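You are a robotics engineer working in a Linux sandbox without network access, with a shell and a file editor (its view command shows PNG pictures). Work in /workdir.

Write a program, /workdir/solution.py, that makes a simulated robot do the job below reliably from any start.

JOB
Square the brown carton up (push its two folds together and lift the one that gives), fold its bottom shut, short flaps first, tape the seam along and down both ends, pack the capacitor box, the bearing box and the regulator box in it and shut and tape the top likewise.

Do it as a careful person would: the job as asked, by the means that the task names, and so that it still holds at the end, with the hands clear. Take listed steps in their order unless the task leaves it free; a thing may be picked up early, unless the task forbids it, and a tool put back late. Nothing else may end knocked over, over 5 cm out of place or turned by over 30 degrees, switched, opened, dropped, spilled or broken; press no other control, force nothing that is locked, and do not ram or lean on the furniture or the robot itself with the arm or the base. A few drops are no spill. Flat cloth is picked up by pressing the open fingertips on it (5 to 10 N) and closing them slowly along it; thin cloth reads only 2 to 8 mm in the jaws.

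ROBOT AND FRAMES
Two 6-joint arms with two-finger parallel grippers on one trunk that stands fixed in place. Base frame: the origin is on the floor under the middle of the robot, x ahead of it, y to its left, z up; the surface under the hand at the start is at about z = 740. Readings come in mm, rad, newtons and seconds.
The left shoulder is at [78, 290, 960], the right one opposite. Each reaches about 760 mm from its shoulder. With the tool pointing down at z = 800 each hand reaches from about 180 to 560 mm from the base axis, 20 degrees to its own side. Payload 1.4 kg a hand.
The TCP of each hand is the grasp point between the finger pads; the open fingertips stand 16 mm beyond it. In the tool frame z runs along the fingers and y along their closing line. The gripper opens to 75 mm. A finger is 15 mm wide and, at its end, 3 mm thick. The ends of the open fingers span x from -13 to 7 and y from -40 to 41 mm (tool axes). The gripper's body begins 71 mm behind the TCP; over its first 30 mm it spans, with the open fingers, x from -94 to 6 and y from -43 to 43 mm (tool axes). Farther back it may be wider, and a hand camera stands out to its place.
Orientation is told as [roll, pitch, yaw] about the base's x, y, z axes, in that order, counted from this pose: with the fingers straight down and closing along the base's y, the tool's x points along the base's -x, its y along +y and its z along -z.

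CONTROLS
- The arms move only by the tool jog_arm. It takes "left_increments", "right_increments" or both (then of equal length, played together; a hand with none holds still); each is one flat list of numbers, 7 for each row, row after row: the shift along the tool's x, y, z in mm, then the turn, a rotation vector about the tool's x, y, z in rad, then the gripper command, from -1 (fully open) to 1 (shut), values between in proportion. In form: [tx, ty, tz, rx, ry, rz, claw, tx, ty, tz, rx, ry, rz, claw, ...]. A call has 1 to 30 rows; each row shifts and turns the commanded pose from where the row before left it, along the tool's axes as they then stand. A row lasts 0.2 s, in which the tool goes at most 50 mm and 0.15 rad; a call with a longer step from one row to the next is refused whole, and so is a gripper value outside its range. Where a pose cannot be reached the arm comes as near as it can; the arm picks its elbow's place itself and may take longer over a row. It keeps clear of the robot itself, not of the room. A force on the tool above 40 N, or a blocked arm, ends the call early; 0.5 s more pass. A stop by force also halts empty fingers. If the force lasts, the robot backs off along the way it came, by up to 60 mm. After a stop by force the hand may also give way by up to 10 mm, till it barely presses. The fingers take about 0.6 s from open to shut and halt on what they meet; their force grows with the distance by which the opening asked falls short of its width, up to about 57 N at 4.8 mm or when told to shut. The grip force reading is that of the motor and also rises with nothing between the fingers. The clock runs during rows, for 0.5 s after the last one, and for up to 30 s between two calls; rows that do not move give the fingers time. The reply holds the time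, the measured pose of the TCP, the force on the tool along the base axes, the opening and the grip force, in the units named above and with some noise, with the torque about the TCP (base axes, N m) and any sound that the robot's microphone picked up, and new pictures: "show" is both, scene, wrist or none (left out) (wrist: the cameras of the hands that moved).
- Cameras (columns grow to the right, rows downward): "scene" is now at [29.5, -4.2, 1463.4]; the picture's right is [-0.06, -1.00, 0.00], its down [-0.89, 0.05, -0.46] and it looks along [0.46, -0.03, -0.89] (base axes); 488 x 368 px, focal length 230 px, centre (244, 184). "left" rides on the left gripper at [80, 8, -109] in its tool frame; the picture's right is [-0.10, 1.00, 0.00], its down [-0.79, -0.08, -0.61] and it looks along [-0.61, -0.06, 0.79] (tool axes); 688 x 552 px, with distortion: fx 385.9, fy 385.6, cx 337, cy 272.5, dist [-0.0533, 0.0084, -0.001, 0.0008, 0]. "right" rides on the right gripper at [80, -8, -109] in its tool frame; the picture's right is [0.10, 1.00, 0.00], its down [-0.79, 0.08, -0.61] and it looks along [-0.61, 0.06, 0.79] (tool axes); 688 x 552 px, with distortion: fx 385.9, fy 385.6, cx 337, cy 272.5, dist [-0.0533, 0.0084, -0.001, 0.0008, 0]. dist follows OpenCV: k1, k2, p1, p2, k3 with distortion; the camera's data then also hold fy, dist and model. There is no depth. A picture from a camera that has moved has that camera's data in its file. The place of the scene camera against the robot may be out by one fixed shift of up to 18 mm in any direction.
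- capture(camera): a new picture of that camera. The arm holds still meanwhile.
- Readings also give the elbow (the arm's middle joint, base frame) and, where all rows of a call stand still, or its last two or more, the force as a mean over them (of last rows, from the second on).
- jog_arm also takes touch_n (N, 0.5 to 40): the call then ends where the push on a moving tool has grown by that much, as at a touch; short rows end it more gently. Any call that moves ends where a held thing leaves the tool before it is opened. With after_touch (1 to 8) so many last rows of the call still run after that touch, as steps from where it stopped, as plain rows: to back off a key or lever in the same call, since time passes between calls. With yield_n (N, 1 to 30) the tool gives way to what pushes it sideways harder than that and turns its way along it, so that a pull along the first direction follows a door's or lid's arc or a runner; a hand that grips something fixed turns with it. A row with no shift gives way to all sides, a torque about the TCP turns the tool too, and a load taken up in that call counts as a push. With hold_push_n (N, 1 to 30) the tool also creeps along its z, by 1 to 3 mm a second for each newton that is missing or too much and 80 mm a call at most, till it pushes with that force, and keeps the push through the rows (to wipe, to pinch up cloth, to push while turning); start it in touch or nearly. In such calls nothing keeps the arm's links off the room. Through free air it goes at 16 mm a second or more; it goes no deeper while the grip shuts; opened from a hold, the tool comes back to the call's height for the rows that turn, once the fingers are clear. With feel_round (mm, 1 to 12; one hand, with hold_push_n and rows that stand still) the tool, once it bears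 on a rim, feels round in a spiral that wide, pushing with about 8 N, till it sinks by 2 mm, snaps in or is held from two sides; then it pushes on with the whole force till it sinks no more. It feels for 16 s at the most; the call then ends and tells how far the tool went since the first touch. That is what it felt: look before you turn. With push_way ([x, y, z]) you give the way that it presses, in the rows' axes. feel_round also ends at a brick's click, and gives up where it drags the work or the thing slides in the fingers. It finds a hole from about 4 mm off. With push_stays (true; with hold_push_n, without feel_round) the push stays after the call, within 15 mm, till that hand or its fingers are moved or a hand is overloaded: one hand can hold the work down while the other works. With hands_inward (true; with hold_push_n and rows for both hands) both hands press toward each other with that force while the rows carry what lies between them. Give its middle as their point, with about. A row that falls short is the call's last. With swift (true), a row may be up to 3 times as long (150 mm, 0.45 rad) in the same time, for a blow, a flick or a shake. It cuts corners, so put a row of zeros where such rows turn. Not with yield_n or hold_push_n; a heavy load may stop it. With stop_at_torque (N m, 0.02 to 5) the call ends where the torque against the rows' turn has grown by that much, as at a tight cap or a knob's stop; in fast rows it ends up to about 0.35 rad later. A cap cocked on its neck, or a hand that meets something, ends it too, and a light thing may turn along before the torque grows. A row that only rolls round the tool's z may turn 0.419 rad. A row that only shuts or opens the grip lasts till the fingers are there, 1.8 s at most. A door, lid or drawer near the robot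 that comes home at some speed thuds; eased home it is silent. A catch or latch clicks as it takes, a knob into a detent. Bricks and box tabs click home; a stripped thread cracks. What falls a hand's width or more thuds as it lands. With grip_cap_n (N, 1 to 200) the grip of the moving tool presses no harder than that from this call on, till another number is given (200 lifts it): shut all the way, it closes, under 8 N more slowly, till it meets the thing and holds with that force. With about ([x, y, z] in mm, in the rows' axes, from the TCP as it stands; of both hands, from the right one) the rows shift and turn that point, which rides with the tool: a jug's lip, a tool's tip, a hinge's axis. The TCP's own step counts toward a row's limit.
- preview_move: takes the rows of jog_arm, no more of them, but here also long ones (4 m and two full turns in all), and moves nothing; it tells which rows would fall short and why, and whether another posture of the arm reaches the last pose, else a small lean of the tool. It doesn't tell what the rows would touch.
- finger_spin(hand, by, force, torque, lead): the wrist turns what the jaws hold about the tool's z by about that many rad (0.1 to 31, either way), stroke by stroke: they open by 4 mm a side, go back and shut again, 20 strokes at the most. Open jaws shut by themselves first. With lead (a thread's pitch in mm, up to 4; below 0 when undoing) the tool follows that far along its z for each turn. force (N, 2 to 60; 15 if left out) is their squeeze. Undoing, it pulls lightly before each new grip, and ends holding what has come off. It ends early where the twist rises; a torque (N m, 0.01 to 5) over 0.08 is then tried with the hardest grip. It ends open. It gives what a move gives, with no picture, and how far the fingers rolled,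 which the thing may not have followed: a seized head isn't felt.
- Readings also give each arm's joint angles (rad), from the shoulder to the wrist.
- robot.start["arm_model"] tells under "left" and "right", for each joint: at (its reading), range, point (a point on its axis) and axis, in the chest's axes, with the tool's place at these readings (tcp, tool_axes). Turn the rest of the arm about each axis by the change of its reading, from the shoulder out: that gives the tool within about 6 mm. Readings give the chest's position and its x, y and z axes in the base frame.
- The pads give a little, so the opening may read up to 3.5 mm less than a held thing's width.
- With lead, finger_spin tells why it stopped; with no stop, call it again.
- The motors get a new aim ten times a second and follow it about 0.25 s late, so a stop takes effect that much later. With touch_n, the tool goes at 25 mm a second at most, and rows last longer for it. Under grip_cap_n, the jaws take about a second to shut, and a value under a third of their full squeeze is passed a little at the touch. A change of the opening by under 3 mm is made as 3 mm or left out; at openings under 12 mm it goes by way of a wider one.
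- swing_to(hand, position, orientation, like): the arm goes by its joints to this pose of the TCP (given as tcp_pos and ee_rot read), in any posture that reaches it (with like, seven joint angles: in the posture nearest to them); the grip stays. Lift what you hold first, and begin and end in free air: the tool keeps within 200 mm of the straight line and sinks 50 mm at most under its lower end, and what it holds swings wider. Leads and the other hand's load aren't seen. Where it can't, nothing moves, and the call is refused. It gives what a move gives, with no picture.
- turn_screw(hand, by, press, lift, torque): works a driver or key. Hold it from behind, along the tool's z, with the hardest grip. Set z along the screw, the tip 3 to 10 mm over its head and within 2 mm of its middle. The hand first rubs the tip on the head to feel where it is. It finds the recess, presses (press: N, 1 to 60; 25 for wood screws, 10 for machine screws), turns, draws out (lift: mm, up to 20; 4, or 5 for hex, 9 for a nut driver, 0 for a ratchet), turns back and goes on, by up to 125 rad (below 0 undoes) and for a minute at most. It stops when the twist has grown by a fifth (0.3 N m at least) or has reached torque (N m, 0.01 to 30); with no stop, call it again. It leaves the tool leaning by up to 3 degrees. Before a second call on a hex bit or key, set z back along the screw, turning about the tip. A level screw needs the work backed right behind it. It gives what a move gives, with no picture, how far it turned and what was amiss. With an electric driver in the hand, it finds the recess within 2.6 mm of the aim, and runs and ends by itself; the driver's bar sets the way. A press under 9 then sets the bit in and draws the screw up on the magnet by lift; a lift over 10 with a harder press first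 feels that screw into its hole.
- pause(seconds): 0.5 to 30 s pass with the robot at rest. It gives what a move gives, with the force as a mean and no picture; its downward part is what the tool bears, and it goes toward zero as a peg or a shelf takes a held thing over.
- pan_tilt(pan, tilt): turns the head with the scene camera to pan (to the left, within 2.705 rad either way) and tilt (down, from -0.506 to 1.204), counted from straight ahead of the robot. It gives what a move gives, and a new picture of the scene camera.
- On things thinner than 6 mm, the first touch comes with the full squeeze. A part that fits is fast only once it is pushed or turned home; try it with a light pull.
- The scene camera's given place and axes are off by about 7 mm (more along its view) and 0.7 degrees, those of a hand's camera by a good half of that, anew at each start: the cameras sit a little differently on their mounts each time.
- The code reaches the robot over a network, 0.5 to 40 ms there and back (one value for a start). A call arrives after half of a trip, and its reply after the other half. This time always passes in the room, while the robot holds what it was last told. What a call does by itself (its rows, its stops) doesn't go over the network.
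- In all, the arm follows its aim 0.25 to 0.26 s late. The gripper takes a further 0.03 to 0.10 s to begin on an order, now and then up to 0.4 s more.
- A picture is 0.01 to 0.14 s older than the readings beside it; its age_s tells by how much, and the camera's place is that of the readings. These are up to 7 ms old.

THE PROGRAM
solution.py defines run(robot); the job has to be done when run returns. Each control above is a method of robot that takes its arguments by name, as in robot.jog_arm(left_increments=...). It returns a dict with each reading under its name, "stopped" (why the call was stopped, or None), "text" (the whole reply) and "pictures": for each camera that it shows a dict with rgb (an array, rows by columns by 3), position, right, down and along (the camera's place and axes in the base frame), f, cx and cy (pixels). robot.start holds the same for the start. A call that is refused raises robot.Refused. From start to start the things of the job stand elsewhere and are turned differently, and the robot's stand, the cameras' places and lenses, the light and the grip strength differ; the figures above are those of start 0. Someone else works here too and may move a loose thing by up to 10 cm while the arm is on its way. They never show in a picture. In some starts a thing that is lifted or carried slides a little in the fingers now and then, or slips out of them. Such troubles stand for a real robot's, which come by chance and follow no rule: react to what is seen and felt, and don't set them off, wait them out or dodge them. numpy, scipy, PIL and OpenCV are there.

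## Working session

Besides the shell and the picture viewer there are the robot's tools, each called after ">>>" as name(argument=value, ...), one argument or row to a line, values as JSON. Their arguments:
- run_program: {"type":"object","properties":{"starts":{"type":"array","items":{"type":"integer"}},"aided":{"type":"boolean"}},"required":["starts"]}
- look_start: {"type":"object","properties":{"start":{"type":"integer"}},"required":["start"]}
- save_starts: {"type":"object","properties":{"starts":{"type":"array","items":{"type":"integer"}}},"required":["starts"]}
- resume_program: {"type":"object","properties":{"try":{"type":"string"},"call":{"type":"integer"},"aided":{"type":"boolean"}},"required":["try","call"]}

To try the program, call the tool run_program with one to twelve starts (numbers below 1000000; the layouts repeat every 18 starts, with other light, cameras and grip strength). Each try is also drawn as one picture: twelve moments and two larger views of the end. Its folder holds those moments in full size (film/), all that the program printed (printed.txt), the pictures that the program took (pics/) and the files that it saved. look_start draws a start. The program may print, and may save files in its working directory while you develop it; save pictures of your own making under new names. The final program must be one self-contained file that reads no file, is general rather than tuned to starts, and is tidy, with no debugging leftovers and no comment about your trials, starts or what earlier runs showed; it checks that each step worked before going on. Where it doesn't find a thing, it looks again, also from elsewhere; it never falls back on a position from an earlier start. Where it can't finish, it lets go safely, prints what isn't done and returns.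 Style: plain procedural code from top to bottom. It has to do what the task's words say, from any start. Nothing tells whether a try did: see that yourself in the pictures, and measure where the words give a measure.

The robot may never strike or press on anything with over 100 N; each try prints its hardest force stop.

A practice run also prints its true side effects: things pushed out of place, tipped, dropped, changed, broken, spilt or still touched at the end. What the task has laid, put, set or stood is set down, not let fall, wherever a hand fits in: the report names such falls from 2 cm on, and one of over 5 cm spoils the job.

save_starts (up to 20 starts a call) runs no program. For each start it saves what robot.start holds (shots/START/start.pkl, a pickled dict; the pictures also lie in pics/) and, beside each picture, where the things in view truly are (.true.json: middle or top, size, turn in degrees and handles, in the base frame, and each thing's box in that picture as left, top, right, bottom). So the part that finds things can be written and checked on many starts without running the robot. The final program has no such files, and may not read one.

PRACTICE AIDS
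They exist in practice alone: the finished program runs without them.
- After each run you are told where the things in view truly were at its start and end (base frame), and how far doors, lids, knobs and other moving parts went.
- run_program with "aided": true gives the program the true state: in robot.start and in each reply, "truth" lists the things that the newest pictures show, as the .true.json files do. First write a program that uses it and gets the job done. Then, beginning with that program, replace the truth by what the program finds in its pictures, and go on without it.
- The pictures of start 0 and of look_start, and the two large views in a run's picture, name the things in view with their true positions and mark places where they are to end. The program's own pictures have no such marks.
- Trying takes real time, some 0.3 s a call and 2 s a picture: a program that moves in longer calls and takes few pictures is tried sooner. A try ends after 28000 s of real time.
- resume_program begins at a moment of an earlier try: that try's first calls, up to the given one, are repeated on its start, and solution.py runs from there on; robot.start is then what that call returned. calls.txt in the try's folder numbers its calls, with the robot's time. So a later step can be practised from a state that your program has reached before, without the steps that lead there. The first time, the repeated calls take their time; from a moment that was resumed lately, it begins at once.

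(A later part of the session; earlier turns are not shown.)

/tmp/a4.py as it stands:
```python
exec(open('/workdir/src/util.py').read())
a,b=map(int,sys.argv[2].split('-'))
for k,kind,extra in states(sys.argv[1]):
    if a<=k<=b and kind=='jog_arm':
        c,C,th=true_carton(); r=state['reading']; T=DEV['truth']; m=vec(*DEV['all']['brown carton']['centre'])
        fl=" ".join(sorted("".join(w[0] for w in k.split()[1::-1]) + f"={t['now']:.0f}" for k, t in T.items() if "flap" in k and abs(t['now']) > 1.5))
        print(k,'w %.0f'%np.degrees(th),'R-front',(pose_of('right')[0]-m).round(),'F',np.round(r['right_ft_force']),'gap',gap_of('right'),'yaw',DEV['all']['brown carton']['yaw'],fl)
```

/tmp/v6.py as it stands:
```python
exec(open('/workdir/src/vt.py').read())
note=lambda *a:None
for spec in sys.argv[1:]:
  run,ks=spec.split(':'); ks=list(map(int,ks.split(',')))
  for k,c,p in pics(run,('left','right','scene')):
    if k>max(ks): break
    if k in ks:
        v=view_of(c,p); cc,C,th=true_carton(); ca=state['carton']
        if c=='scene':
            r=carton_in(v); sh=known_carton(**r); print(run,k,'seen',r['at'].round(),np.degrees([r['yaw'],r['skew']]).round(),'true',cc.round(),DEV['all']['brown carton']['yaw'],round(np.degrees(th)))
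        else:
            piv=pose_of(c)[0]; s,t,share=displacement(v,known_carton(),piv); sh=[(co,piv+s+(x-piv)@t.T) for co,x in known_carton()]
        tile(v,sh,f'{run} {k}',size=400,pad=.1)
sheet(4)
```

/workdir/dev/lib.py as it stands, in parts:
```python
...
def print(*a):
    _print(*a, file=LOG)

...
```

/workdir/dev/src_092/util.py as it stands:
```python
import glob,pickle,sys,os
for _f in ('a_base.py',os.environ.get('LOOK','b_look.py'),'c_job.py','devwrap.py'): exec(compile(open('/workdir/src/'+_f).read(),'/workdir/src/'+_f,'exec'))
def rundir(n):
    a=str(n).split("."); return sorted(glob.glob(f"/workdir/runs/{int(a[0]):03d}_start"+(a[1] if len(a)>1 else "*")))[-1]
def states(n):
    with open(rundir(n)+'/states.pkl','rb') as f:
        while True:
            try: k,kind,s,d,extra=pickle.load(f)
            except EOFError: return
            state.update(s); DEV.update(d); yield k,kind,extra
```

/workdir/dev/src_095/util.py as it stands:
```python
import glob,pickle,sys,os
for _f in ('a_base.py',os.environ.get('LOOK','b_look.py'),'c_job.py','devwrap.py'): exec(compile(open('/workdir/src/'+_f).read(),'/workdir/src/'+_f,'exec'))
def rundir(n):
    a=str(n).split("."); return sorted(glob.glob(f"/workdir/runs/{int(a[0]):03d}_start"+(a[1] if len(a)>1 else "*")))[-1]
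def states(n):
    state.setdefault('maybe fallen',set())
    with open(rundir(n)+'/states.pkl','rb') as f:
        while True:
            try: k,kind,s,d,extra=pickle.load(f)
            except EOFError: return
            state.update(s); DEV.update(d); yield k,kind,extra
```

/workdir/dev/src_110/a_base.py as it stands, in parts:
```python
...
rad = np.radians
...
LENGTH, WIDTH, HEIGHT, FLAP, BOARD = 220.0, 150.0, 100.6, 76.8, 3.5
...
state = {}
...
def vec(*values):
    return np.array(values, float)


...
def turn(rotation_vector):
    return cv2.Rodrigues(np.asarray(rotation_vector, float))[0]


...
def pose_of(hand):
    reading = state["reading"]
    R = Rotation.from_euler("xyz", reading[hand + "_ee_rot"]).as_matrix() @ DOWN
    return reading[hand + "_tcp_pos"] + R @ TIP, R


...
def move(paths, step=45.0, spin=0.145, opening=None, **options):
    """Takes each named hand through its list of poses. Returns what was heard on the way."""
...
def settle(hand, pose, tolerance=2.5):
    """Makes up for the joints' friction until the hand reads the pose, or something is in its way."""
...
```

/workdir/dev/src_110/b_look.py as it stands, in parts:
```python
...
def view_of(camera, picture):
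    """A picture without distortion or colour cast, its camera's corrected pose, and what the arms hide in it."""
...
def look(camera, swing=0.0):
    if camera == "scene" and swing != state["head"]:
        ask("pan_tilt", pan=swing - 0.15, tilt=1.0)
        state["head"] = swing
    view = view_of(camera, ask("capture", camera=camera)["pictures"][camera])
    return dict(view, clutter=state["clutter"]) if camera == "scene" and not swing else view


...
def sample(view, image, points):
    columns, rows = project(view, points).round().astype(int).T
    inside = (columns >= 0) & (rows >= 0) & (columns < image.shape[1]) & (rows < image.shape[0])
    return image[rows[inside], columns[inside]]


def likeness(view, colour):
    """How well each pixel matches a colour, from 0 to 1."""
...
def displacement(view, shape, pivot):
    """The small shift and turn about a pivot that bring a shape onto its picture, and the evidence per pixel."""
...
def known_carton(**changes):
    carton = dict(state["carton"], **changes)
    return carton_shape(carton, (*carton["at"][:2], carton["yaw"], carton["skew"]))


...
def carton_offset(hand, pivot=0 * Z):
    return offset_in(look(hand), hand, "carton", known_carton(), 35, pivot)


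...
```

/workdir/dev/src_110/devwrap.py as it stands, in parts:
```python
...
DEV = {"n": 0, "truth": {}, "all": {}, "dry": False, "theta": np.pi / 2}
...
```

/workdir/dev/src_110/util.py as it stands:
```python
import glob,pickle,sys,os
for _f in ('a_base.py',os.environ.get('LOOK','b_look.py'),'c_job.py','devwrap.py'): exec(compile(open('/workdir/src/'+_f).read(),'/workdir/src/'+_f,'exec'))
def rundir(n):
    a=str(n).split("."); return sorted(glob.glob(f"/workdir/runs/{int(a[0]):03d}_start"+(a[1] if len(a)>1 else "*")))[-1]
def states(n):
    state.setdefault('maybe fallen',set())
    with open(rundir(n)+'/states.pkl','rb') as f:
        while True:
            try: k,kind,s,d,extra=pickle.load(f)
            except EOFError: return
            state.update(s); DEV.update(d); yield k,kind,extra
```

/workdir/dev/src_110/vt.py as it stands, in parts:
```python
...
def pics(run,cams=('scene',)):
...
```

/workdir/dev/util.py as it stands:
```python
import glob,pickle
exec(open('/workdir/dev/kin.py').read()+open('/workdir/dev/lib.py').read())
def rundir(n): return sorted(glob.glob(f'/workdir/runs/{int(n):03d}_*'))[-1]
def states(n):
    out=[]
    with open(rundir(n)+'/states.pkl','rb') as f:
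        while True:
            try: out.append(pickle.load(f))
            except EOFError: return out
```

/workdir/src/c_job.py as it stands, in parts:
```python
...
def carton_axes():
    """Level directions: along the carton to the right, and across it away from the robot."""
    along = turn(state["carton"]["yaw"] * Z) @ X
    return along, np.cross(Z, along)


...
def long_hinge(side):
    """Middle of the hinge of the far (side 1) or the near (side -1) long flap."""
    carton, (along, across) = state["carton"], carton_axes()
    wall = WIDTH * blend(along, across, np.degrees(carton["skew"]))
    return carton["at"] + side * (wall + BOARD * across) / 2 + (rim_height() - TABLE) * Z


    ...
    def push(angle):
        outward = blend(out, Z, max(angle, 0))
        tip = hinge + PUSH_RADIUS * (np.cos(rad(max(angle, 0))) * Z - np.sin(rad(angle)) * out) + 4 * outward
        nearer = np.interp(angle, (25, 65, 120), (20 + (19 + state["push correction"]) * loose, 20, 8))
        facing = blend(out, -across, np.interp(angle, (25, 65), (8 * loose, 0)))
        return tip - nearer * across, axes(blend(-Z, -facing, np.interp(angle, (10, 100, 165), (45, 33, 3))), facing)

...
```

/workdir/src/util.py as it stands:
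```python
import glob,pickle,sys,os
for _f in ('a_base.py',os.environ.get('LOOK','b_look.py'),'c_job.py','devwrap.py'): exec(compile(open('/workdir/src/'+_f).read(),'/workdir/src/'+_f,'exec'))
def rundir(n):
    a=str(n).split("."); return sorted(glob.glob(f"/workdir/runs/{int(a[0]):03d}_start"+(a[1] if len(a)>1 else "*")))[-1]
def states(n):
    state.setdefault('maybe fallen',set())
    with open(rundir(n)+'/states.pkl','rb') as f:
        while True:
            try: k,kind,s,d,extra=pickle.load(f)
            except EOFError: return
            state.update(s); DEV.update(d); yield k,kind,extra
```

```bash
cd /workdir/src; ../l 111.96 | grep -v "v carton" | cut -c1-160; python3 /tmp/v6.py 111:83,85,117,151 111:186,188,220,222 2>&1 | tail -3;  python3 /tmp/a4.py 111 82-100
```

```text
#### 111_start96
 74 == fold the short flaps of the bottom t=116 real=0 | w=72 [366 -128 866] yaw -94
 83 offset carton right [-12 7 -1] [-0 -3 13] 0.67 [359 -56]
 85 offset carton right [-11 8 -1] [0 -1 15] 0.65 [363 -47]
 100 folded right 102 5 | w=135 bf=-8 br=13 tf=5 [346 26 866] yaw -95
 115 offset carton right [-14 1 0] [-1 -5 13] 0.67 [372 -29]
 117 offset carton right [-8 3 1] [-2 -4 16] 0.66 [372 -29]
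 134 folded right 110 5 | w=135 bf=-8 br=13 tf=10 [352 31 866] yaw -95
 149 offset carton right [-6 -2 1] [-3 -6 14] 0.7 [374 -25]
 151 offset carton right [-7 -1 2] [-5 -5 15] 0.71 [374 -25]
 167 folded right 115 5 | w=135 bf=-8 br=13 tf=10 [353 34 866] yaw -93
 182 offset carton right [-5 -4 2] [-3 -6 15] 0.69 [368 -25]
 184 offset carton right [-6 -3 4] [-5 -4 16] 0.71 [368 -25]
 200 folded right 123 9 | w=135 bf=-11 br=17 tf=11 [350 34 866] yaw -94
 215 offset carton right [-6 -0 1] [-3 -6 18] 0.69 [369 -26]
 217 offset carton right [-6 -1 1] [-3 -2 17] 0.69 [369 -26]
 235 folded right 124 9 | w=135 bf=-12 br=17 tf=12 [352 33 866] yaw -93
 250 offset carton right [-5 -2 4] [-6 -6 14] 0.71 [371 -26]
 252 offset carton right [-5 -2 6] [-8 -4 15] 0.72 [371 -26]
 270 folded right 129 9 | w=135 bf=-12 br=18 tf=11 [354 35 866] yaw -93
 285 offset carton right [-5 -2 2] [-5 -7 17] 0.71 [369 -28]
 287 offset carton right [-6 -3 1] [-5 -2 15] 0.7 [369 -28]
 304 folded right 126 12 | w=135 bf=-14 br=20 tf=16 [352 31 865] yaw -94
 310 !! a short flap does not stay folded | w=90 br=8 [385 -24 866] yaw -92
 328 offset carton right [-7 -0 1] [-2 -6 16] 0.67 [374 -25]
 330 offset carton right [-7 0 1] [-4 -4 17] 0.68 [374 -25]
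 348 folded right 125 5 | w=135 bf=-9 br=14 tf=13 [358 35 865] yaw -93
 363 offset carton right [-5 -4 0] [-4 -5 14] 0.7 [370 -26]
 365 offset carton right [-4 -1 3] [-6 -3 15] 0.71 [370 -26]
 377 folded right 54 5 | w=109 bf=-11 br=35 tb=8 tf=4 [381 9 866] yaw -91
 392 offset carton right [-11 6 -3] [-1 -7 17] 0.67 [374 -26]
 394 offset carton right [-8 5 0] [-1 -3 17] 0.64 [374 -26]
 409 folded right 160 5 | w=86 bf=-7 br=141 tf=14 [366 -36 867] yaw -97 tilt [-0 -88 2]
 424 offset carton left [-12 3 1] [2 -2 -10] 0.71 [367 -23]
 438 folded left 170 9 | w=93 bf=-3 bl=172 br=80 tf=8 [370 -17 872] yaw -92 tilt [-0 -84 6]
 453 offset carton right [-14 2 -2] [1 -2 10] 0.66 [366 -24]
 466 folded right 179 9 | w=87 bf=-3 bl=94 br=172 tf=7 [365 -30 874] yaw -95 tilt [0 -83 7]
 472 == take the tape gun for the bottom t=574 real=646 | w=87 bl=94 [372 -29 866] yaw -94
82 w 72 R-front [  54. -173.  106.] F [ 3. -2.  2.] gap 59.6 yaw -95.0 bf=-3
84 w 79 R-front [  42. -131.  104.] F [2. 0. 0.] gap 44.4 yaw -95.0 bf=-3
86 w 91 R-front [  41. -108.  105.] F [-1. -3.  0.] gap 44.4 yaw -95.0 bf=-4 br=10
87 w 107 R-front [ 43. -97. 104.] F [-3. -6. -1.] gap 44.4 yaw -95.0 bf=-4 br=13
88 w 115 R-front [ 51. -89.  99.] F [-2. -4. -0.] gap 44.2 yaw -95.0 bf=-4 br=14
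89 w 123 R-front [ 57. -81.  95.] F [-1. -6.  1.] gap 44.4 yaw -96.0 bf=-6 br=14 tf=3
90 w 134 R-front [ 61. -71.  89.] F [-2. -5.  1.] gap 44.4 yaw -95.0 bf=-6 br=10
91 w 135 R-front [ 67. -62.  79.] F [-0. -3.  2.] gap 35.2 yaw -95.0 bf=-5 br=8
92 w 135 R-front [ 70. -59.  68.] F [ 0. -5.  3.] gap 24.0 yaw -95.0 bf=-5 br=9 tf=3
93 w 135 R-front [ 73. -56.  58.] F [ 1. -5.  6.] gap 15.0 yaw -95.0 bf=-6 br=10 tf=4
94 w 135 R-front [ 79. -57.  51.] F [-1. -7.  8.] gap 14.8 yaw -95.0 bf=-7 br=12 tf=6
95 w 135 R-front [ 84. -60.  42.] F [ 1. -7. 10.] gap 14.8 yaw -95.0 bf=-7 br=12 tf=6
96 w 135 R-front [ 85. -64.  41.] F [ -1. -13.  15.] gap 14.8 yaw -95.0 bf=-7 br=12 tf=6
97 w 135 R-front [ 85. -65.  41.] F [  2. -10.  16.] gap 14.8 yaw -95.0 bf=-8 br=13 tf=5
98 w 135 R-front [ 84. -66.  41.] F [  1. -11.  17.] gap 14.8 yaw -95.0 bf=-8 br=13 tf=5
99 w 135 R-front [ 83. -66.  41.] F [  1. -11.  17.] gap 14.8 yaw -95.0 bf=-8 br=13 tf=5
100 w 135 R-front [ 84. -66.  41.] F [  0. -12.  18.] gap 14.8 yaw -95.0 bf=-8 br=13 tf=5
```

View /workdir/pics/s.png

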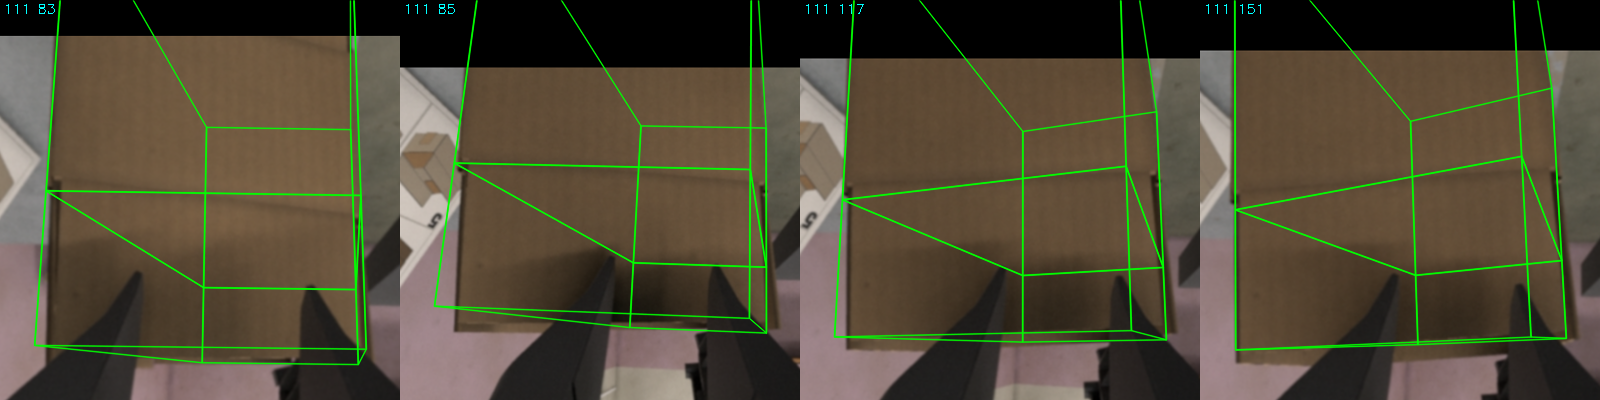

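```bash
cd /workdir/src; python3 /tmp/a4.py 111 181-192; echo; python3 /tmp/a4.py 111 362-377; echo; python3 /tmp/a4.py 111 391-409; echo;  python3 /tmp/a4.py 95.78 80-99
```

```text
181 w 88 R-front [  37. -167.  110.] F [-0. -1. -0.] gap 15.6 yaw -94.0 bf=-2
183 w 88 R-front [  33. -135.  111.] F [ 1. -1.  1.] gap 45.6 yaw -94.0 bf=-2
185 w 91 R-front [  30. -110.  113.] F [ 0. -3.  1.] gap 45.6 yaw -94.0 bf=-3 br=8
186 w 106 R-front [  30. -100.  107.] F [-2. -4.  1.] gap 45.4 yaw -94.0 bf=-3 br=12
187 w 115 R-front [ 43. -91. 103.] F [-1. -5.  0.] gap 45.2 yaw -94.0 bf=-4 br=13 tf=2
188 w 126 R-front [ 56. -78.  98.] F [-3. -4. -1.] gap 45.4 yaw -94.0 bf=-4 br=10 tf=3
189 w 133 R-front [ 63. -66.  86.] F [-2. -4. -2.] gap 40.2 yaw -94.0 bf=-4 br=6
190 w 133 R-front [ 71. -59.  70.] F [-2. -2.  0.] gap 26.2 yaw -94.0 bf=-4 br=5
191 w 133 R-front [ 75. -57.  55.] F [-0. -2.  3.] gap 15.2 yaw -94.0 bf=-4 br=7
192 w 135 R-front [ 80. -60.  44.] F [-1. -3.  4.] gap 15.2 yaw -94.0 bf=-5 br=8 tf=4

362 w 88 R-front [  33. -166.  110.] F [ 2. -1.  2.] gap 15.4 yaw -94.0 br=9 tf=5
364 w 88 R-front [  28. -134.  110.] F [ 2. -1.  1.] gap 45.4 yaw -94.0 br=9 tf=5
366 w 88 R-front [  29. -134.  110.] F [-1. -1. -1.] gap 45.4 yaw -94.0 br=9 tf=5
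367 w 88 R-front [  29. -108.  114.] F [-1. -1.  0.] gap 45.4 yaw -94.0 br=12 tf=5
368 w 94 R-front [ 27. -99. 103.] F [-2. -3.  1.] gap 45.2 yaw -94.0 br=20 tf=5
369 w 102 R-front [ 42. -91. 103.] F [-1. -6.  1.] gap 45.2 yaw -94.0 bf=-2 br=22 tf=8
370 w 109 R-front [ 50. -86. 100.] F [-2. -6.  3.] gap 45.2 yaw -93.0 bf=-6 br=23 tf=10
371 w 111 R-front [ 53. -80.  97.] F [-5. -8.  5.] gap 45.4 yaw -93.0 bf=-8 br=26 tf=10
372 w 111 R-front [ 54. -77.  94.] F [-4. -9.  9.] gap 40.4 yaw -92.0 bf=-9 br=28 tb=3 tf=8
373 w 110 R-front [ 55. -75.  92.] F [-4. -9. 10.] gap 37.6 yaw -92.0 bf=-9 br=30 tb=4 tf=7
374 w 110 R-front [ 54. -74.  91.] F [ -3. -10.  12.] gap 34.8 yaw -92.0 bf=-10 br=31 tb=5 tf=6
375 w 109 R-front [ 55. -73.  90.] F [ -4. -12.  14.] gap 34.8 yaw -92.0 bf=-10 br=33 tb=6 tf=5
376 w 109 R-front [ 54. -72.  88.] F [ -3. -11.  13.] gap 32.0 yaw -91.0 bf=-11 br=34 tb=8 tf=4
377 w 109 R-front [ 55. -71.  88.] F [ -5. -12.  15.] gap 32.0 yaw -91.0 bf=-11 br=35 tb=8 tf=4

391 w 87 R-front [  41. -165.  109.] F [ 3. -1.  1.] gap 31.8 yaw -94.0 br=17 tf=5
393 w 87 R-front [  31. -123.  108.] F [ 2. -1.  2.] gap 44.8 yaw -94.0 br=17 tf=5
395 w 87 R-front [  31. -124.  108.] F [-2.  0. -1.] gap 44.8 yaw -94.0 br=17 tf=5
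396 w 87 R-front [ 32. -97. 111.] F [-1. -3.  1.] gap 44.8 yaw -94.0 br=21 tf=5
397 w 92 R-front [ 30. -84. 105.] F [-2. -3.  0.] gap 44.8 yaw -94.0 br=31 tf=5
398 w 92 R-front [ 34. -73.  96.] F [-4. -3.  0.] gap 44.8 yaw -94.0 br=42 tf=5
399 w 95 R-front [ 39. -63.  87.] F [-2. -3.  4.] gap 44.8 yaw -93.0 bf=-5 br=52 tf=5
400 w 95 R-front [ 50. -56.  77.] F [-5. -3.  1.] gap 33.6 yaw -91.0 bf=-8 br=63 tf=6
401 w 94 R-front [ 58. -52.  65.] F [-3. -3.  3.] gap 22.4 yaw -91.0 bf=-9 br=78 tf=7
402 w 92 R-front [ 64. -50.  49.] F [-3. -3.  2.] gap 15.2 yaw -91.0 bf=-9 br=94 tf=8
403 w 87 R-front [ 81. -41.  35.] F [1. 0. 2.] gap 15.6 yaw -92.0 bf=-6 br=106 tf=8
404 w 87 R-front [ 85. -49.  22.] F [-2. -0.  3.] gap 15.6 yaw -93.0 bf=-6 br=118 tf=9
405 w 87 R-front [ 86. -57.  10.] F [-2.  1.  4.] gap 15.6 yaw -93.0 bf=-5 br=127 tf=10
406 w 86 R-front [ 88. -65.   1.] F [-2.  3.  4.] gap 15.6 yaw -94.0 bf=-5 br=135 tf=11
407 w 86 R-front [ 91. -73.  -5.] F [-3.  2.  4.] gap 15.6 yaw -95.0 bf=-5 br=140 tf=12
408 w 86 R-front [ 93. -76.  -7.] F [-1.  4.  4.] gap 15.6 yaw -96.0 bf=-5 br=141 tf=12
409 w 86 R-front [ 92. -78.  -9.] F [2. 9. 5.] gap 15.6 yaw -97.0 bf=-7 br=141 tf=14

80 w 74 R-front [  29. -168.  108.] F [ 2. -2.  2.] gap 60.2 yaw -95.0 bf=-3
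82 w 80 R-front [  29. -123.  108.] F [ 2. -1.  1.] gap 45.2 yaw -95.0 bf=-3 br=2
83 w 80 R-front [  22. -106.  108.] F [-2. -4.  1.] gap 45.2 yaw -94.0 bf=-5 br=13
84 w 80 R-front [ 21. -97. 107.] F [ 1. -5.  2.] gap 45.2 yaw -94.0 bf=-5 br=21
85 w 82 R-front [ 24. -86. 104.] F [-3. -5.  2.] gap 45.2 yaw -93.0 bb=-2 bf=-5 br=30
86 w 84 R-front [ 27. -76.  97.] F [-4. -5.  0.] gap 45.2 yaw -93.0 bb=-2 bf=-7 br=39
87 w 87 R-front [ 32. -64.  89.] F [-6. -5.  1.] gap 45.2 yaw -93.0 bf=-8 br=51
88 w 87 R-front [ 36. -55.  76.] F [-4. -3.  1.] gap 30.9 yaw -92.0 bf=-9 br=67
89 w 87 R-front [ 43. -52.  62.] F [-5. -4.  4.] gap 18.0 yaw -92.0 bf=-9 br=80
90 w 87 R-front [ 45. -51.  49.] F [-1. -1.  4.] gap 14.6 yaw -92.0 bf=-9 br=93
91 w 87 R-front [ 57. -51.  33.] F [-1. -1.  4.] gap 15.0 yaw -92.0 bf=-9 br=108
92 w 87 R-front [ 64. -57.  18.] F [-1.  2.  3.] gap 15.0 yaw -93.0 bf=-8 br=121
93 w 86 R-front [ 64. -65.   5.] F [-2.  2.  4.] gap 15.0 yaw -93.0 bf=-8 br=132
94 w 86 R-front [ 67. -74.   0.] F [-2.  2.  4.] gap 15.0 yaw -94.0 bf=-8 br=140 tf=2
95 w 86 R-front [ 71. -80.  -5.] F [-2.  4.  5.] gap 15.0 yaw -95.0 bf=-8 br=144 tf=2
96 w 85 R-front [ 73. -84.  -6.] F [3. 9. 5.] gap 15.0 yaw -95.0 bf=-8 br=146 tf=2
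97 w 85 R-front [ 75. -85.  -8.] F [ 1. 10.  6.] gap 15.0 yaw -97.0 bf=-8 br=147 tf=3
98 w 85 R-front [ 75. -89.  -8.] F [ 2. 10.  5.] gap 15.0 yaw -97.0 bf=-8 br=148 tf=3
99 w 85 R-front [ 76. -91.  -8.] F [ 3. 12.  5.] gap 15.0 yaw -98.0 bf=-8 br=148 tf=3
```

```bash
cd /workdir/src; cat > /tmp/v11.py <<'E'
exec(open('/workdir/src/vt.py').read())
note=lambda *a:None
for run in sys.argv[1:]:
  for k,c,p in pics(run,('right',)):
    ca=state['carton']
    if ca['stance']!='inverted' or ca['flaps']['right']>=65: continue
    tip=pose_of(c)[0]
    if abs(tip[2]-975)>25 or not -220<tip[1]<-120: continue
    v=view_of(c,p); along,across=carton_axes()
    hinge=long_hinge(-1)+(LENGTH+BOARD)/2*along+(WIDTH+BOARD)/2*across-BOARD*Z
    off=displacement(v,known_carton(),tip)[0]
    line=hinge+off+45*Z-np.arange(40,115)[:,None]*across
    beyond=40+sample(v,likeness(v,'card'),line).sum()-WIDTH/2-BOARD
    edge=hinge+off-(WIDTH/2+BOARD/2+beyond)*across
    m=vec(*DEV['all']['brown carton']['centre']); yaw=rad(DEV['all']['brown carton']['yaw']); n=turn(yaw*Z)@Y
    print(run,k,'dist %.0f'%((tip-hinge-off)@along),'off %.0f beyond %.0f'%(off@across,beyond),'TCP lever seen %.0f, by reading %.0f'%((tip-edge)@across,(tip-m)@n))
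E
python3 /tmp/v11.py 111 107.91 107.92 107.93 107.94 107.95 107.97 107.98 107.99 107.101 95.78
```

```text
111 83 dist 62 off -12 beyond 16 TCP lever seen 66, by reading 69
111 85 dist 22 off -11 beyond 18 TCP lever seen 54, by reading 53
111 115 dist 57 off -14 beyond 19 TCP lever seen 63, by reading 60
111 117 dist 21 off -8 beyond 24 TCP lever seen 48, by reading 43
111 149 dist 52 off -6 beyond 25 TCP lever seen 54, by reading 50
111 151 dist 20 off -7 beyond 24 TCP lever seen 46, by reading 41
111 182 dist 52 off -5 beyond 33 TCP lever seen 55, by reading 49
111 184 dist 20 off -6 beyond 32 TCP lever seen 51, by reading 42
111 215 dist 55 off -6 beyond 35 TCP lever seen 58, by reading 56
111 217 dist 19 off -6 beyond 36 TCP lever seen 55, by reading 47
111 250 dist 53 off -4 beyond 30 TCP lever seen 52, by reading 45
111 252 dist 20 off -5 beyond 32 TCP lever seen 49, by reading 39
111 285 dist 52 off -5 beyond 36 TCP lever seen 59, by reading 51
111 287 dist 18 off -6 beyond 36 TCP lever seen 55, by reading 45
111 328 dist 55 off -7 beyond 32 TCP lever seen 57, by reading 50
111 330 dist 19 off -7 beyond 33 TCP lever seen 49, by reading 41
111 363 dist 50 off -5 beyond 28 TCP lever seen 49, by reading 45
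111 365 dist 23 off -4 beyond 30 TCP lever seen 45, by reading 38
111 392 dist 60 off -11 beyond 28 TCP lever seen 60, by reading 52
111 394 dist 18 off -8 beyond 30 TCP lever seen 48, by reading 39
107.91 83 dist 60 off -1 beyond -2 TCP lever seen 39, by reading 42
107.92 83 dist 57 off -6 beyond 11 TCP lever seen 55, by reading 49
107.93 84 dist 63 off -4 beyond 1 TCP lever seen 42, by reading 44
107.93 109 dist 64 off 2 beyond 4 TCP lever seen 38, by reading 38
107.94 83 dist 75 off -5 beyond -6 TCP lever seen 39, by reading 49
107.95 72 dist 65 off -4 beyond -0 TCP lever seen 45, by reading 49
107.97 83 dist 59 off -1 beyond 3 TCP lever seen 42, by reading 48
107.98 83 dist 62 off -7 beyond 6 TCP lever seen 49, by reading 47
107.99 82 dist 64 off -6 beyond 6 TCP lever seen 49, by reading 46
107.99 104 dist 66 off -2 beyond 5 TCP lever seen 47, by reading 44
107.101 84 dist 65 off -2 beyond 11 TCP lever seen 50, by reading 37
107.101 107 dist 64 off 0 beyond 14 TCP lever seen 53, by reading 39
95.78 81 dist 62 off -3 beyond 9 TCP lever seen 51, by reading 44
```

```bash
cd /workdir/src; ./sub c_job.py <<'E'
    offset = carton_offset(pusher)[0]
    hinge += offset
    move({pusher: [push(-14)]}, step=12, opening=45)
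    if loose:
        hinge += (carton_offset(pusher)[0] - offset) @ across * across
        settle(pusher, push(-14))
===>
    hinge += carton_offset(pusher)[0]
    move({pusher: [push(-14)]}, step=12, opening=45)
    if loose:
        hinge += edge_offset(look(pusher), hinge + 45 * Z - (WIDTH / 2 + BOARD + 2) * across, -across)
        move({pusher: [push(-13)]})
        settle(pusher, push(-13))
=====
(8 if angle > 60 else -4), 0, 20)
===>
(6 if angle > 45 else -4), -8, 14)
E
./sub b_look.py <<'E'
def locate_boxes():
===>
def edge_offset(view, edge, way):
    """The shift along a way from the expected edge of the card to where it ends; none against a brown background."""
    line = edge + np.arange(-35, 45)[:, None] * way
    beyond = np.argmax(np.r_[0, np.cumsum(sample(view, likeness(view, "card"), line) - 0.75)]) - 35
    note("edge", beyond)
    return beyond * way * (-25 < beyond < 38)


def locate_boxes():
E
NODRY=1 ./mk 1 107_start96 74
```

```text
(no output)
```

>>> resume_program(
  try="107_start96",
  call=74,
  aided=true,
)

```text
start 96: the program ran to its end; ended at 225 s after 89 calls; force stops 0; side effects: none; picture: runs/112_start96/film.png
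truly, at the start (base frame, mm): brown carton middle [375.0, -150.0, 742.0], turned -81.0 degrees; capacitor box middle [348.0, 160.0, 758.0], turned -73.0 degrees; brown carton inside top [331.0, -157.0, 818.0], turned -81.0 degrees; bearing box middle [414.0, 45.0, 754.0], turned 22.0 degrees; regulator box middle [502.0, 148.0, 762.0], turned 177.0 degrees; brown carton left bottom flap middle [285.0, -129.0, 748.0], turned to 0.0 degrees (shut 90.0, open 0.0); brown carton front bottom flap middle [287.0, -164.0, 742.0], turned to 0.0 degrees (shut 90.0, open 0.0); brown carton left wall middle [369.0, -115.0, 748.0], turned to 2.0 degrees (shut 90.0, open 0.0); brown carton left top flap middle [453.0, -101.0, 748.0], turned to 0.0 degrees (shut 90.0, open 0.0); brown carton back bottom flap middle [311.0, -312.0, 751.0], turned to 0.0 degrees (shut 90.0, open 0.0); brown carton front top flap middle [463.0, -135.0, 742.0], turned to 0.0 degrees (shut 90.0, open 0.0); brown carton back wall middle [399.0, -298.0, 751.0], turned to 178.0 degrees (shut 90.0, open 0.0); brown carton back top flap middle [487.0, -283.0, 751.0], turned to 0.0 degrees (shut 90.0, open 0.0); carton leaflet middle [707.0, -111.0, 873.0], turned -91.0 degrees
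truly, at the end (base frame, mm): brown carton middle [306.0, -18.0, 866.0], turned -94.0 degrees; capacitor box middle [313.0, 281.0, 758.0], turned -5.0 degrees; brown carton inside top [382.0, -23.0, 911.0], turned -94.0 degrees; bearing box middle [411.0, 323.0, 754.0], turned -5.0 degrees; regulator box middle [313.0, 390.0, 762.0], turned 175.0 degrees; brown carton left wall middle [390.0, 85.0, 866.0], turned to 87.4 degrees (shut 90.0, open 0.0); brown carton left bottom flap middle [386.0, 48.0, 910.0], turned to 95.2 degrees (shut 90.0, open 0.0); brown carton left top flap middle [390.0, 85.0, 782.0], turned to 1.0 degrees (shut 90.0, open 0.0); brown carton front bottom flap middle [305.0, -17.0, 955.0], turned to -0.9 degrees (shut 90.0, open 0.0); red tape gun middle [537.0, -582.0, 769.0], turned 17.0 degrees; brown carton back bottom flap middle [458.0, -35.0, 955.0], turned to 0.7 degrees (shut 90.0, open 0.0)
truly, parts that move: brown carton left bottom flap turns from 90 (shut) to 0 (open) degrees: 0 at the start, 0 to 172 on the way, 95.2 at the end; brown carton front bottom flap turns from 90 (shut) to 0 (open) degrees: 0 at the start, -8.1 to 1.2 on the way, -0.9 at the end; brown carton left wall turns from 90 (shut) to 0 (open) degrees: 2 at the start, 2 to 92.7 on the way, 87.4 at the end; brown carton left top flap turns from 90 (shut) to 0 (open) degrees: 0 at the start, 0 to 1 on the way, 1 at the end; brown carton back bottom flap turns from 90 (shut) to 0 (open) degrees: 0 at the start, 0 to 1.3 on the way, 0.7 at the end; brown carton front top flap turns from 90 (shut) to 0 (open) degrees: 0 at the start, -0.1 to 3.9 on the way, 1.4 at the end; brown carton back wall turns from 90 (shut) to 0 (open) degrees: 178 at the start, 86.5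 to 178 on the way, 92.6 at the end; brown carton back top flap turns from 90 (shut) to 0 (open) degrees: 0 at the start, -0.8 to 0.4 on the way, 0.4 at the end
```

```bash
cd /workdir/src; ../l 112.96 | grep -v "v carton" | cut -c1-160; ../l 107.98 | grep -v "v carton" | sed -n '/^ 23[0-9]/,$p' | head -40 | cut -c1-170; sed -n '/^def clear_above/,/^def release_box/p;/^def gun_grasp/,/^def carrying_gun/p;/^def take_gun/,/^def seam_top/p' c_job.py
```

```text
#### 112_start96
 74 == fold the short flaps of the bottom t=116 real=0 | w=72 [366 -128 866] yaw -94
 83 offset carton right [-12 8 -2] [0 -2 14] 0.66 [359 -55]
 85 edge 15 | w=80 bf=-3 [363 -44 872] yaw -95 tilt [1 -87 3]
 100 folded right 156 5 | w=85 bf=-8 br=146 tf=2 [368 -32 866] yaw -95
 115 offset carton left [-6 2 1] [2 -2 -4] 0.72 [371 -22]
 129 folded left 171 5 | w=93 bf=-4 bl=172 br=82 tf=2 [372 -13 869] yaw -91 tilt [-0 -88 2]
 144 offset carton right [-11 4 -2] [2 -3 9] 0.68 [374 -23]
 157 folded right 180 5 | w=87 bf=-3 bl=95 br=172 [372 -24 872] yaw -94 tilt [0 -85 5]
 163 == take the tape gun for the bottom t=226 real=148 | w=87 bl=95 [382 -26 866] yaw -94
 230 !! what was held slipped out of the fingers | w=87 bb=90 bf=90 bl=90 [391 -273 866] yaw -57
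 249 offset tape gun right [6 9 -14] [6 -6 1] 0.92
 251 !! the tape gun's handle was missed
 264 offset tape gun right [10 1 -13] [8 -5 2] 0.83
 264 !! the right hand cannot reach [740 -628 787]
 277 offset tape gun right [3 6 -13] [9 -4 4] 0.84
 277 !! the right hand cannot reach [734 -623 786]
require:321 < within_ranges:152 < cut_into_rows:222 < move:243 < lead_gun:1158 < shift_gun:1179 < bring_gun:1219 < take_gun:1271 < tape_seam:1512 < attempt:1667 RuntimeEr
 277 failed
def clear_above(hand, pose, height):
    """The pose raised by a height, or over the flaps where it is in or next to the standing carton."""
    return above(hand, pose, max(height, TABLE + 230 - pose[0][2]) if at_carton(pose[0], 200) else height)


def draw_nearer(hand, top, force):
    """Drags a thing that no grasp reaches toward the shoulder, with the fingertips on its top."""
    out = unit(outward(hand, top))
    pose = leaned_into_reach(hand, (top + 5 * out, axes(-Z, -out)), -force * Z)
    move({hand: route(hand, above(hand, pose, 50))}, opening=15)
    move({hand: [loaded(hand, pose, -force * Z), loaded(hand, shifted(pose, -90 * out), -force * (Z + 0.4 * out)),
                 shifted(pose, 60 * Z - 90 * out)]}, step=15)
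    step_aside(hand)


def take_box(name):
    """Picks a box up with the left hand and notes the grasp in the box's own frame."""
    for _ in range(3):
        if not box_grasp(name):
            draw_nearer("left", state["boxes"][name][0] + state["boxes"][name][2] * Z, 3)
            locate_boxes()
    grasp, expected = box_grasp(name), state["boxes"][name][0]
    require(grasp, f"the {name} cannot be reached")
    move({"left": route("left", clear_above("left", grasp[0], 100)) + [above("left", grasp[0], 55)]}, opening=75)
    seen = box_in(look("left"), name)
    if not seen:
        move({"left": [clear_above("left", grasp[0], 150)]})
        seen = box_in(look("left"), name)
    require(seen and np.linalg.norm(seen[0] - expected) < 30, f"the {name} was moved")
    state["boxes"][name] = seen

    # What the camera tells holds only while the wrist stays turned as it is.
    pose, span = box_grasp(name, grasp[0][1]) or grasp
    spare = 12 if at_carton(pose[0], 90) else 25
    move({"left": route("left", above("left", pose, 45)) + [pose]}, step=25, opening=span + spare)
    settle("left", pose, 4)
    shift = (box_in(look("left"), name) or seen)[0] - seen[0]
    note("again", shift.round())
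    require(np.linalg.norm(shift) < 20 and pose_of("left")[0][2] < pose[0][2] + 9, f"the {name} is not between the fingers")
    state["maybe fallen"].add(name)
    take_hold("left", name, span, BOX_GRIP, leeway=14)
    note("held", name)
    place, yaw, size = state["boxes"].pop(name)
    state["box in hand"] = name, size, turn(-yaw * Z) @ (pose_of("left")[0] - place), turn(-yaw * Z) @ pose[1]
    move({"left": [clear_above("left", pose_of("left"), 80)]})


def release_box(spare):
def gun_grasp(place, yaw):
    return place + turn(yaw * Z) @ GUN_GRASP[0], turn(yaw * Z) @ GUN_GRASP[1]


def gun_near(place, yaw):
    return np.linalg.norm((state["gun"][0] - place)[:2]) < 32 and abs(wrapped(heading(state["gun"][1]) - yaw)) < rad(13)


def lead_gun(path):
    """Takes the resting gun by its handle at the first pose, leads it through the others and lets go."""
    move({"right": route("right", above("right", path[0], 130)) + [above("right", path[0], 75)]}, opening=62)
    offset = gun_offset()
    path = [shifted(pose, offset) for pose in path]
    move({"right": [shifted(path[0], 40 * Z), path[0]]}, step=20)
    take_hold("right", "tape gun's handle", 31, leeway=12)
    move({"right": [loaded("right", pose, 3 * Z) for pose in path] + path[-1:]}, step=20, spin=0.1)
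    grip("right", 70)
    move({"right": [leaned_into_reach("right", shifted(path[-1], height * Z - 40 * path[-1][1][:, 2])) for height in (10, 80)]})
    step_aside("right")


def shift_gun(goal, goal_yaw):
    """Slides the gun to a place, and turns it as far toward a direction as the wrist allows."""
    place, G = state["gun"]
    shift, choices = (goal - place) * (1, 1, 0), []
    for way, share in itertools.product((1, -1), np.linspace(0, 1, 9)):
        path = []
        for t in np.linspace(0, 1, 6):
            swing = turn(t * share * wrapped(goal_yaw - heading(G)) * Z)
            handle = place + t * (shift + 12 * unit(shift)) + swing @ G @ GUN_HANDLE
            out = outward("right", handle)
            pointing = blend(-Z, unit(out), np.interp(np.linalg.norm(out), (460, 680), (0, 50)))
            path.append((handle + 15 * pointing, axes(pointing, way * swing @ G @ X * (1, 1, 0))))
        choices.append((all(reachable("right", pose, 0.06) for pose in path), share, path))
    lead_gun(max(choices, key=lambda choice: choice[:2])[2])


def roll_gun_over():
    """Rolls the gun about its handle, away from the carton, onto its edge."""
    place, G = state["gun"]
    handle, axis, path = place + G @ GUN_HANDLE, unit(G @ X * (1, 1, 0)), []
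    for angle in rad(np.linspace(0, 72, 7)):
        origin, rolled = resting_gun(turn(angle * axis) @ G, (0, 0, 0))
        R = turn(angle * axis) @ axes(-Z, -axis)
        path.append((vec(*handle[:2], (origin + rolled @ GUN_HANDLE)[2]) + 10 * R[:, 2], R))
    lead_gun(path)


def tip_gun(lower):
    """Nudges the gun off its edge with a fingertip on its roll: right side up, where there is room for that."""
    place, G = state["gun"]
    hub = place + G @ GUN_HUB

    def room(way):
        landing = hub + 90 * way
        return min(inside_table(landing), np.linalg.norm(landing - state["carton"]["at"]) - 150,
                   (660 - np.linalg.norm(outward("right", landing))) / 4, 20)

    # The fingertip leads and rises as it pushes; pressing down, it would only slide the gun.
    way, out = max((-G[:, 2], G[:, 2]), key=room), unit(outward("right", hub))
    over, beside, *nudge = (leaned_into_reach("right", (hub + reach * way + height * Z, axes(0.6 * way + 0.4 * out - Z, -out)))
                            for reach, height in ((-70, 150), (-60, 28 - lower), (-28, 30 - lower), (42, 62 - lower), (0, 150)))
    move({"right": route("right", over) + [beside]}, opening=0)
    move({"right": nudge}, step=15)
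    step_aside("right")


def bring_gun(site):
    """Gets the gun to lie right side up at a site."""
    for lower in (3, 16, 9) * 3:
        locate_gun()
        place, G = state["gun"]
        facing, hub = round(G[2, 2]), place + G @ GUN_HUB
        goal = site if facing > 0 else GUN_ROLLING_SITE
        to_hub, to_handle = (np.linalg.norm(outward("right", part)) for part in (hub, place + G @ GUN_HANDLE))
        if not facing:
            tip_gun(lower)
        elif to_handle > max(590, to_hub + 60):
            draw_nearer("right", hub + GUN_HALF * Z, 10)
        elif not gun_near(*goal):
            shift_gun(*goal)
        elif facing < 0:
            roll_gun_over()
        else:
            return
    raise RuntimeError("the tape gun does not come to its place")


def carrying_gun(pose, force=0 * Z):
def take_gun():
    if "right" in state["holding"]:
        return
    bring_gun(GUN_REST)
    pose = gun_grasp(state["gun"][0], heading(state["gun"][1]))
    move({"right": route("right", shifted(pose, 100 * Z)) + [shifted(pose, 70 * Z)]}, opening=60)
    pose = shifted(pose, gun_offset())
    move({"right": [shifted(pose, 55 * Z), pose]}, step=20)
    settle("right", pose)
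    take_hold("right", "tape gun's handle", 23)
    state["gun in hand"] = GUN_GRASP
    note("gun held")
    move({"right": [carrying_gun(shifted(pose, 10 * Z))] + gun_rising(pose)}, step=30)


def rest_gun():
    if "right" in state["holding"]:
        pose = gun_grasp(*GUN_REST)
        state["gun in hand"] = GUN_GRASP
        move({"right": gun_rising(pose)[::-1]}, step=30)
        move({"right": [carrying_gun(shifted(pose, 20 * Z)), pose]}, step=12)
        grip("right", 60)
        del state["gun in hand"]
        move({"right": [shifted(pose, 100 * Z)]})
        step_aside("right")
    bring_gun(GUN_REST)


def return_gun():
    bring_gun(state["gun home"])


# ---------------------------------------------------------------- taping

def seam_top():
```

```bash
cd /workdir/src; sed -n 225,252p ../runs/107_start98/calls.txt | cut -c1-80; ../l 108.98 | cut -c1-200 | tail; NODRY=1 ./mk 1 107_start98 247
```

```text
225 347.0 s jog_arm
226 348.5 s jog_arm
227 349.7 s jog_arm
228 353.2 s jog_arm
229 356.0 s jog_arm
230 358.1 s jog_arm
231 359.4 s jog_arm
232 360.3 s jog_arm
233 361.3 s jog_arm
234 362.4 s jog_arm
235 365.6 s jog_arm
236 366.3 s swing_to
237 367.3 s jog_arm
238 368.4 s jog_arm
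239 369.6 s jog_arm
240 373.7 s jog_arm
241 374.6 s swing_to
242 374.6 s capture
243 374.8 s capture
244 378.0 s jog_arm
245 381.8 s jog_arm
246 384.1 s jog_arm
247 384.2 s capture
248 388.4 s jog_arm
249 388.4 s capture
250 390.1 s jog_arm
251 391.3 s jog_arm
252 392.0 s jog_arm
 ## 251 ["right hand out of reach, approached as far as the arm can: row 1 (row 1: the arm would meet the robot's body; short by 42.0 mm and 0.07 rad)"]
 251 !! a move fell short | w=87 bb=90 bf=90 bl=90 br=90 tb=2 [392 -272 866] yaw -57
 ## 252 ["right hand out of reach, approached as far as the arm can: row 1 (row 1: the arm would meet the robot's body; short by 43.0 mm and 0.07 rad)"]
 252 !! a move fell short | w=87 bb=90 bf=90 bl=90 br=90 tb=2 [392 -272 866] yaw -57
 ## 253 ["right hand out of reach, approached as far as the arm can: row 1 (row 1: the arm would meet the robot's body; short by 43.0 mm and 0.07 rad)"]
 253 !! a move fell short | w=87 bb=90 bf=90 bl=90 br=90 tb=2 [392 -272 866] yaw -57
 ## 254 ["right hand out of reach, approached as far as the arm can: row 1 (row 1: the arm would meet the robot's body; short by 46.0 mm and 0.07 rad)"]
 254 !! a move fell short | w=87 bb=90 bf=90 bl=90 br=90 tb=2 [392 -272 866] yaw -57
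require:326 < move:258 < let_go:1682 < attempt:1699 < attempt:1705 RuntimeError('a move fell short')
 254 failed | w=87 bb=90 bf=90 bl=90 br=90 tb=2 [392 -272 866] yaw -57
```

>>> resume_program(
  try="107_start98",
  call=247,
  aided=true,
)

```text
start 98: the program ran to its end; ended at 537 s after 98 calls; force stops 0; side effects: pk gun is still touched; picture: runs/113_start98/film.png
truly, at the start (base frame, mm): brown carton middle [539.0, -193.0, 742.0], turned -103.0 degrees; capacitor box middle [351.0, -29.0, 758.0], turned 142.0 degrees; brown carton inside top [496.0, -183.0, 818.0], turned -103.0 degrees; bearing box middle [372.0, 69.0, 754.0], turned 58.0 degrees; regulator box middle [543.0, 102.0, 762.0], turned -100.0 degrees; brown carton back bottom flap middle [418.0, -319.0, 751.0], turned to 0.0 degrees (shut 90.0, open 0.0); brown carton right bottom flap middle [414.0, -354.0, 744.0], turned to -0.0 degrees (shut 90.0, open 0.0); brown carton front bottom flap middle [453.0, -173.0, 742.0], turned to 0.0 degrees (shut 90.0, open 0.0); brown carton left bottom flap middle [464.0, -140.0, 748.0], turned to 0.0 degrees (shut 90.0, open 0.0); brown carton back wall middle [505.0, -339.0, 751.0], turned to 178.0 degrees (shut 90.0, open 0.0); brown carton left wall middle [547.0, -159.0, 748.0], turned to 2.0 degrees (shut 90.0, open 0.0); brown carton back top flap middle [591.0, -360.0, 751.0], turned to 0.0 degrees (shut 90.0, open 0.0); brown carton front top flap middle [626.0, -214.0, 742.0], turned to 0.0 degrees (shut 90.0, open 0.0); brown carton left top flap middle [630.0, -179.0, 748.0], turned to 0.0 degrees (shut 90.0, open 0.0)
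truly, at the end (base frame, mm): brown carton middle [322.0, -302.0, 866.0], turned -55.0 degrees; capacitor box middle [505.0, 296.0, 758.0], turned 179.0 degrees; brown carton inside top [385.0, -257.0, 911.0], turned -55.0 degrees; bearing box middle [431.0, 280.0, 754.0], turned 178.0 degrees; regulator box middle [319.0, 280.0, 762.0], turned 179.0 degrees; red tape gun middle [464.0, -534.0, 949.0], turned -53.0 degrees; brown carton right wall middle [452.0, -351.0, 866.0], turned to 87.4 degrees (shut 90.0, open 0.0); brown carton right bottom flap middle [431.0, -319.0, 913.0], turned to 90.0 degrees (shut 90.0, open 0.0); brown carton front bottom flap middle [353.0, -280.0, 917.0], turned to 90.3 degrees (shut 90.0, open 0.0); brown carton back bottom flap middle [420.0, -240.0, 917.0], turned to 90.1 degrees (shut 90.0, open 0.0); brown carton back wall middle [451.0, -218.0, 866.0], turned to 92.6 degrees (shut 90.0, open 0.0); brown carton front top flap middle [322.0, -302.0, 778.0], turned to -1.0 degrees (shut 90.0, open 0.0); brown carton left bottom flap middle [343.0, -201.0, 913.0], turned to 90.0 degrees (shut 90.0, open 0.0); brown carton left wall middle [322.0, -169.0, 866.0], turned to 87.4 degrees (shut 90.0, open 0.0); brown carton left top flap middle [322.0, -170.0, 782.0], turned to 1.2 degrees (shut 90.0, open 0.0)
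truly, parts that move: brown carton back bottom flap turns from 90 (shut) to 0 (open) degrees: 0 at the start, 0 to 90.1 on the way, 90.1 at the end; brown carton right bottom flap turns from 90 (shut) to 0 (open) degrees: -0 at the start, -0 to 90 on the way, 90 at the end; brown carton front bottom flap turns from 90 (shut) to 0 (open) degrees: 0 at the start, 0 to 90.3 on the way, 90.3 at the end; brown carton left bottom flap turns from 90 (shut) to 0 (open) degrees: 0 at the start, 0 to 90 on the way, 90 at the end; brown carton back wall turns from 90 (shut) to 0 (open) degrees: 178 at the start, 92.6 to 178 on the way, 92.6 at the end; brown carton left wall turns from 90 (shut) to 0 (open) degrees: 2 at the start, 2 to 87.4 on the way, 87.4 at the end; brown carton back top flap turns from 90 (shut) to 0 (open) degrees: 0 at the start, 0 to 0 on the way, 0 at the end; brown carton front top flap turns from 90 (shut) to 0 (open) degrees: 0 at the start, -1.7 to 0.3 on the way, -1 at the end
```

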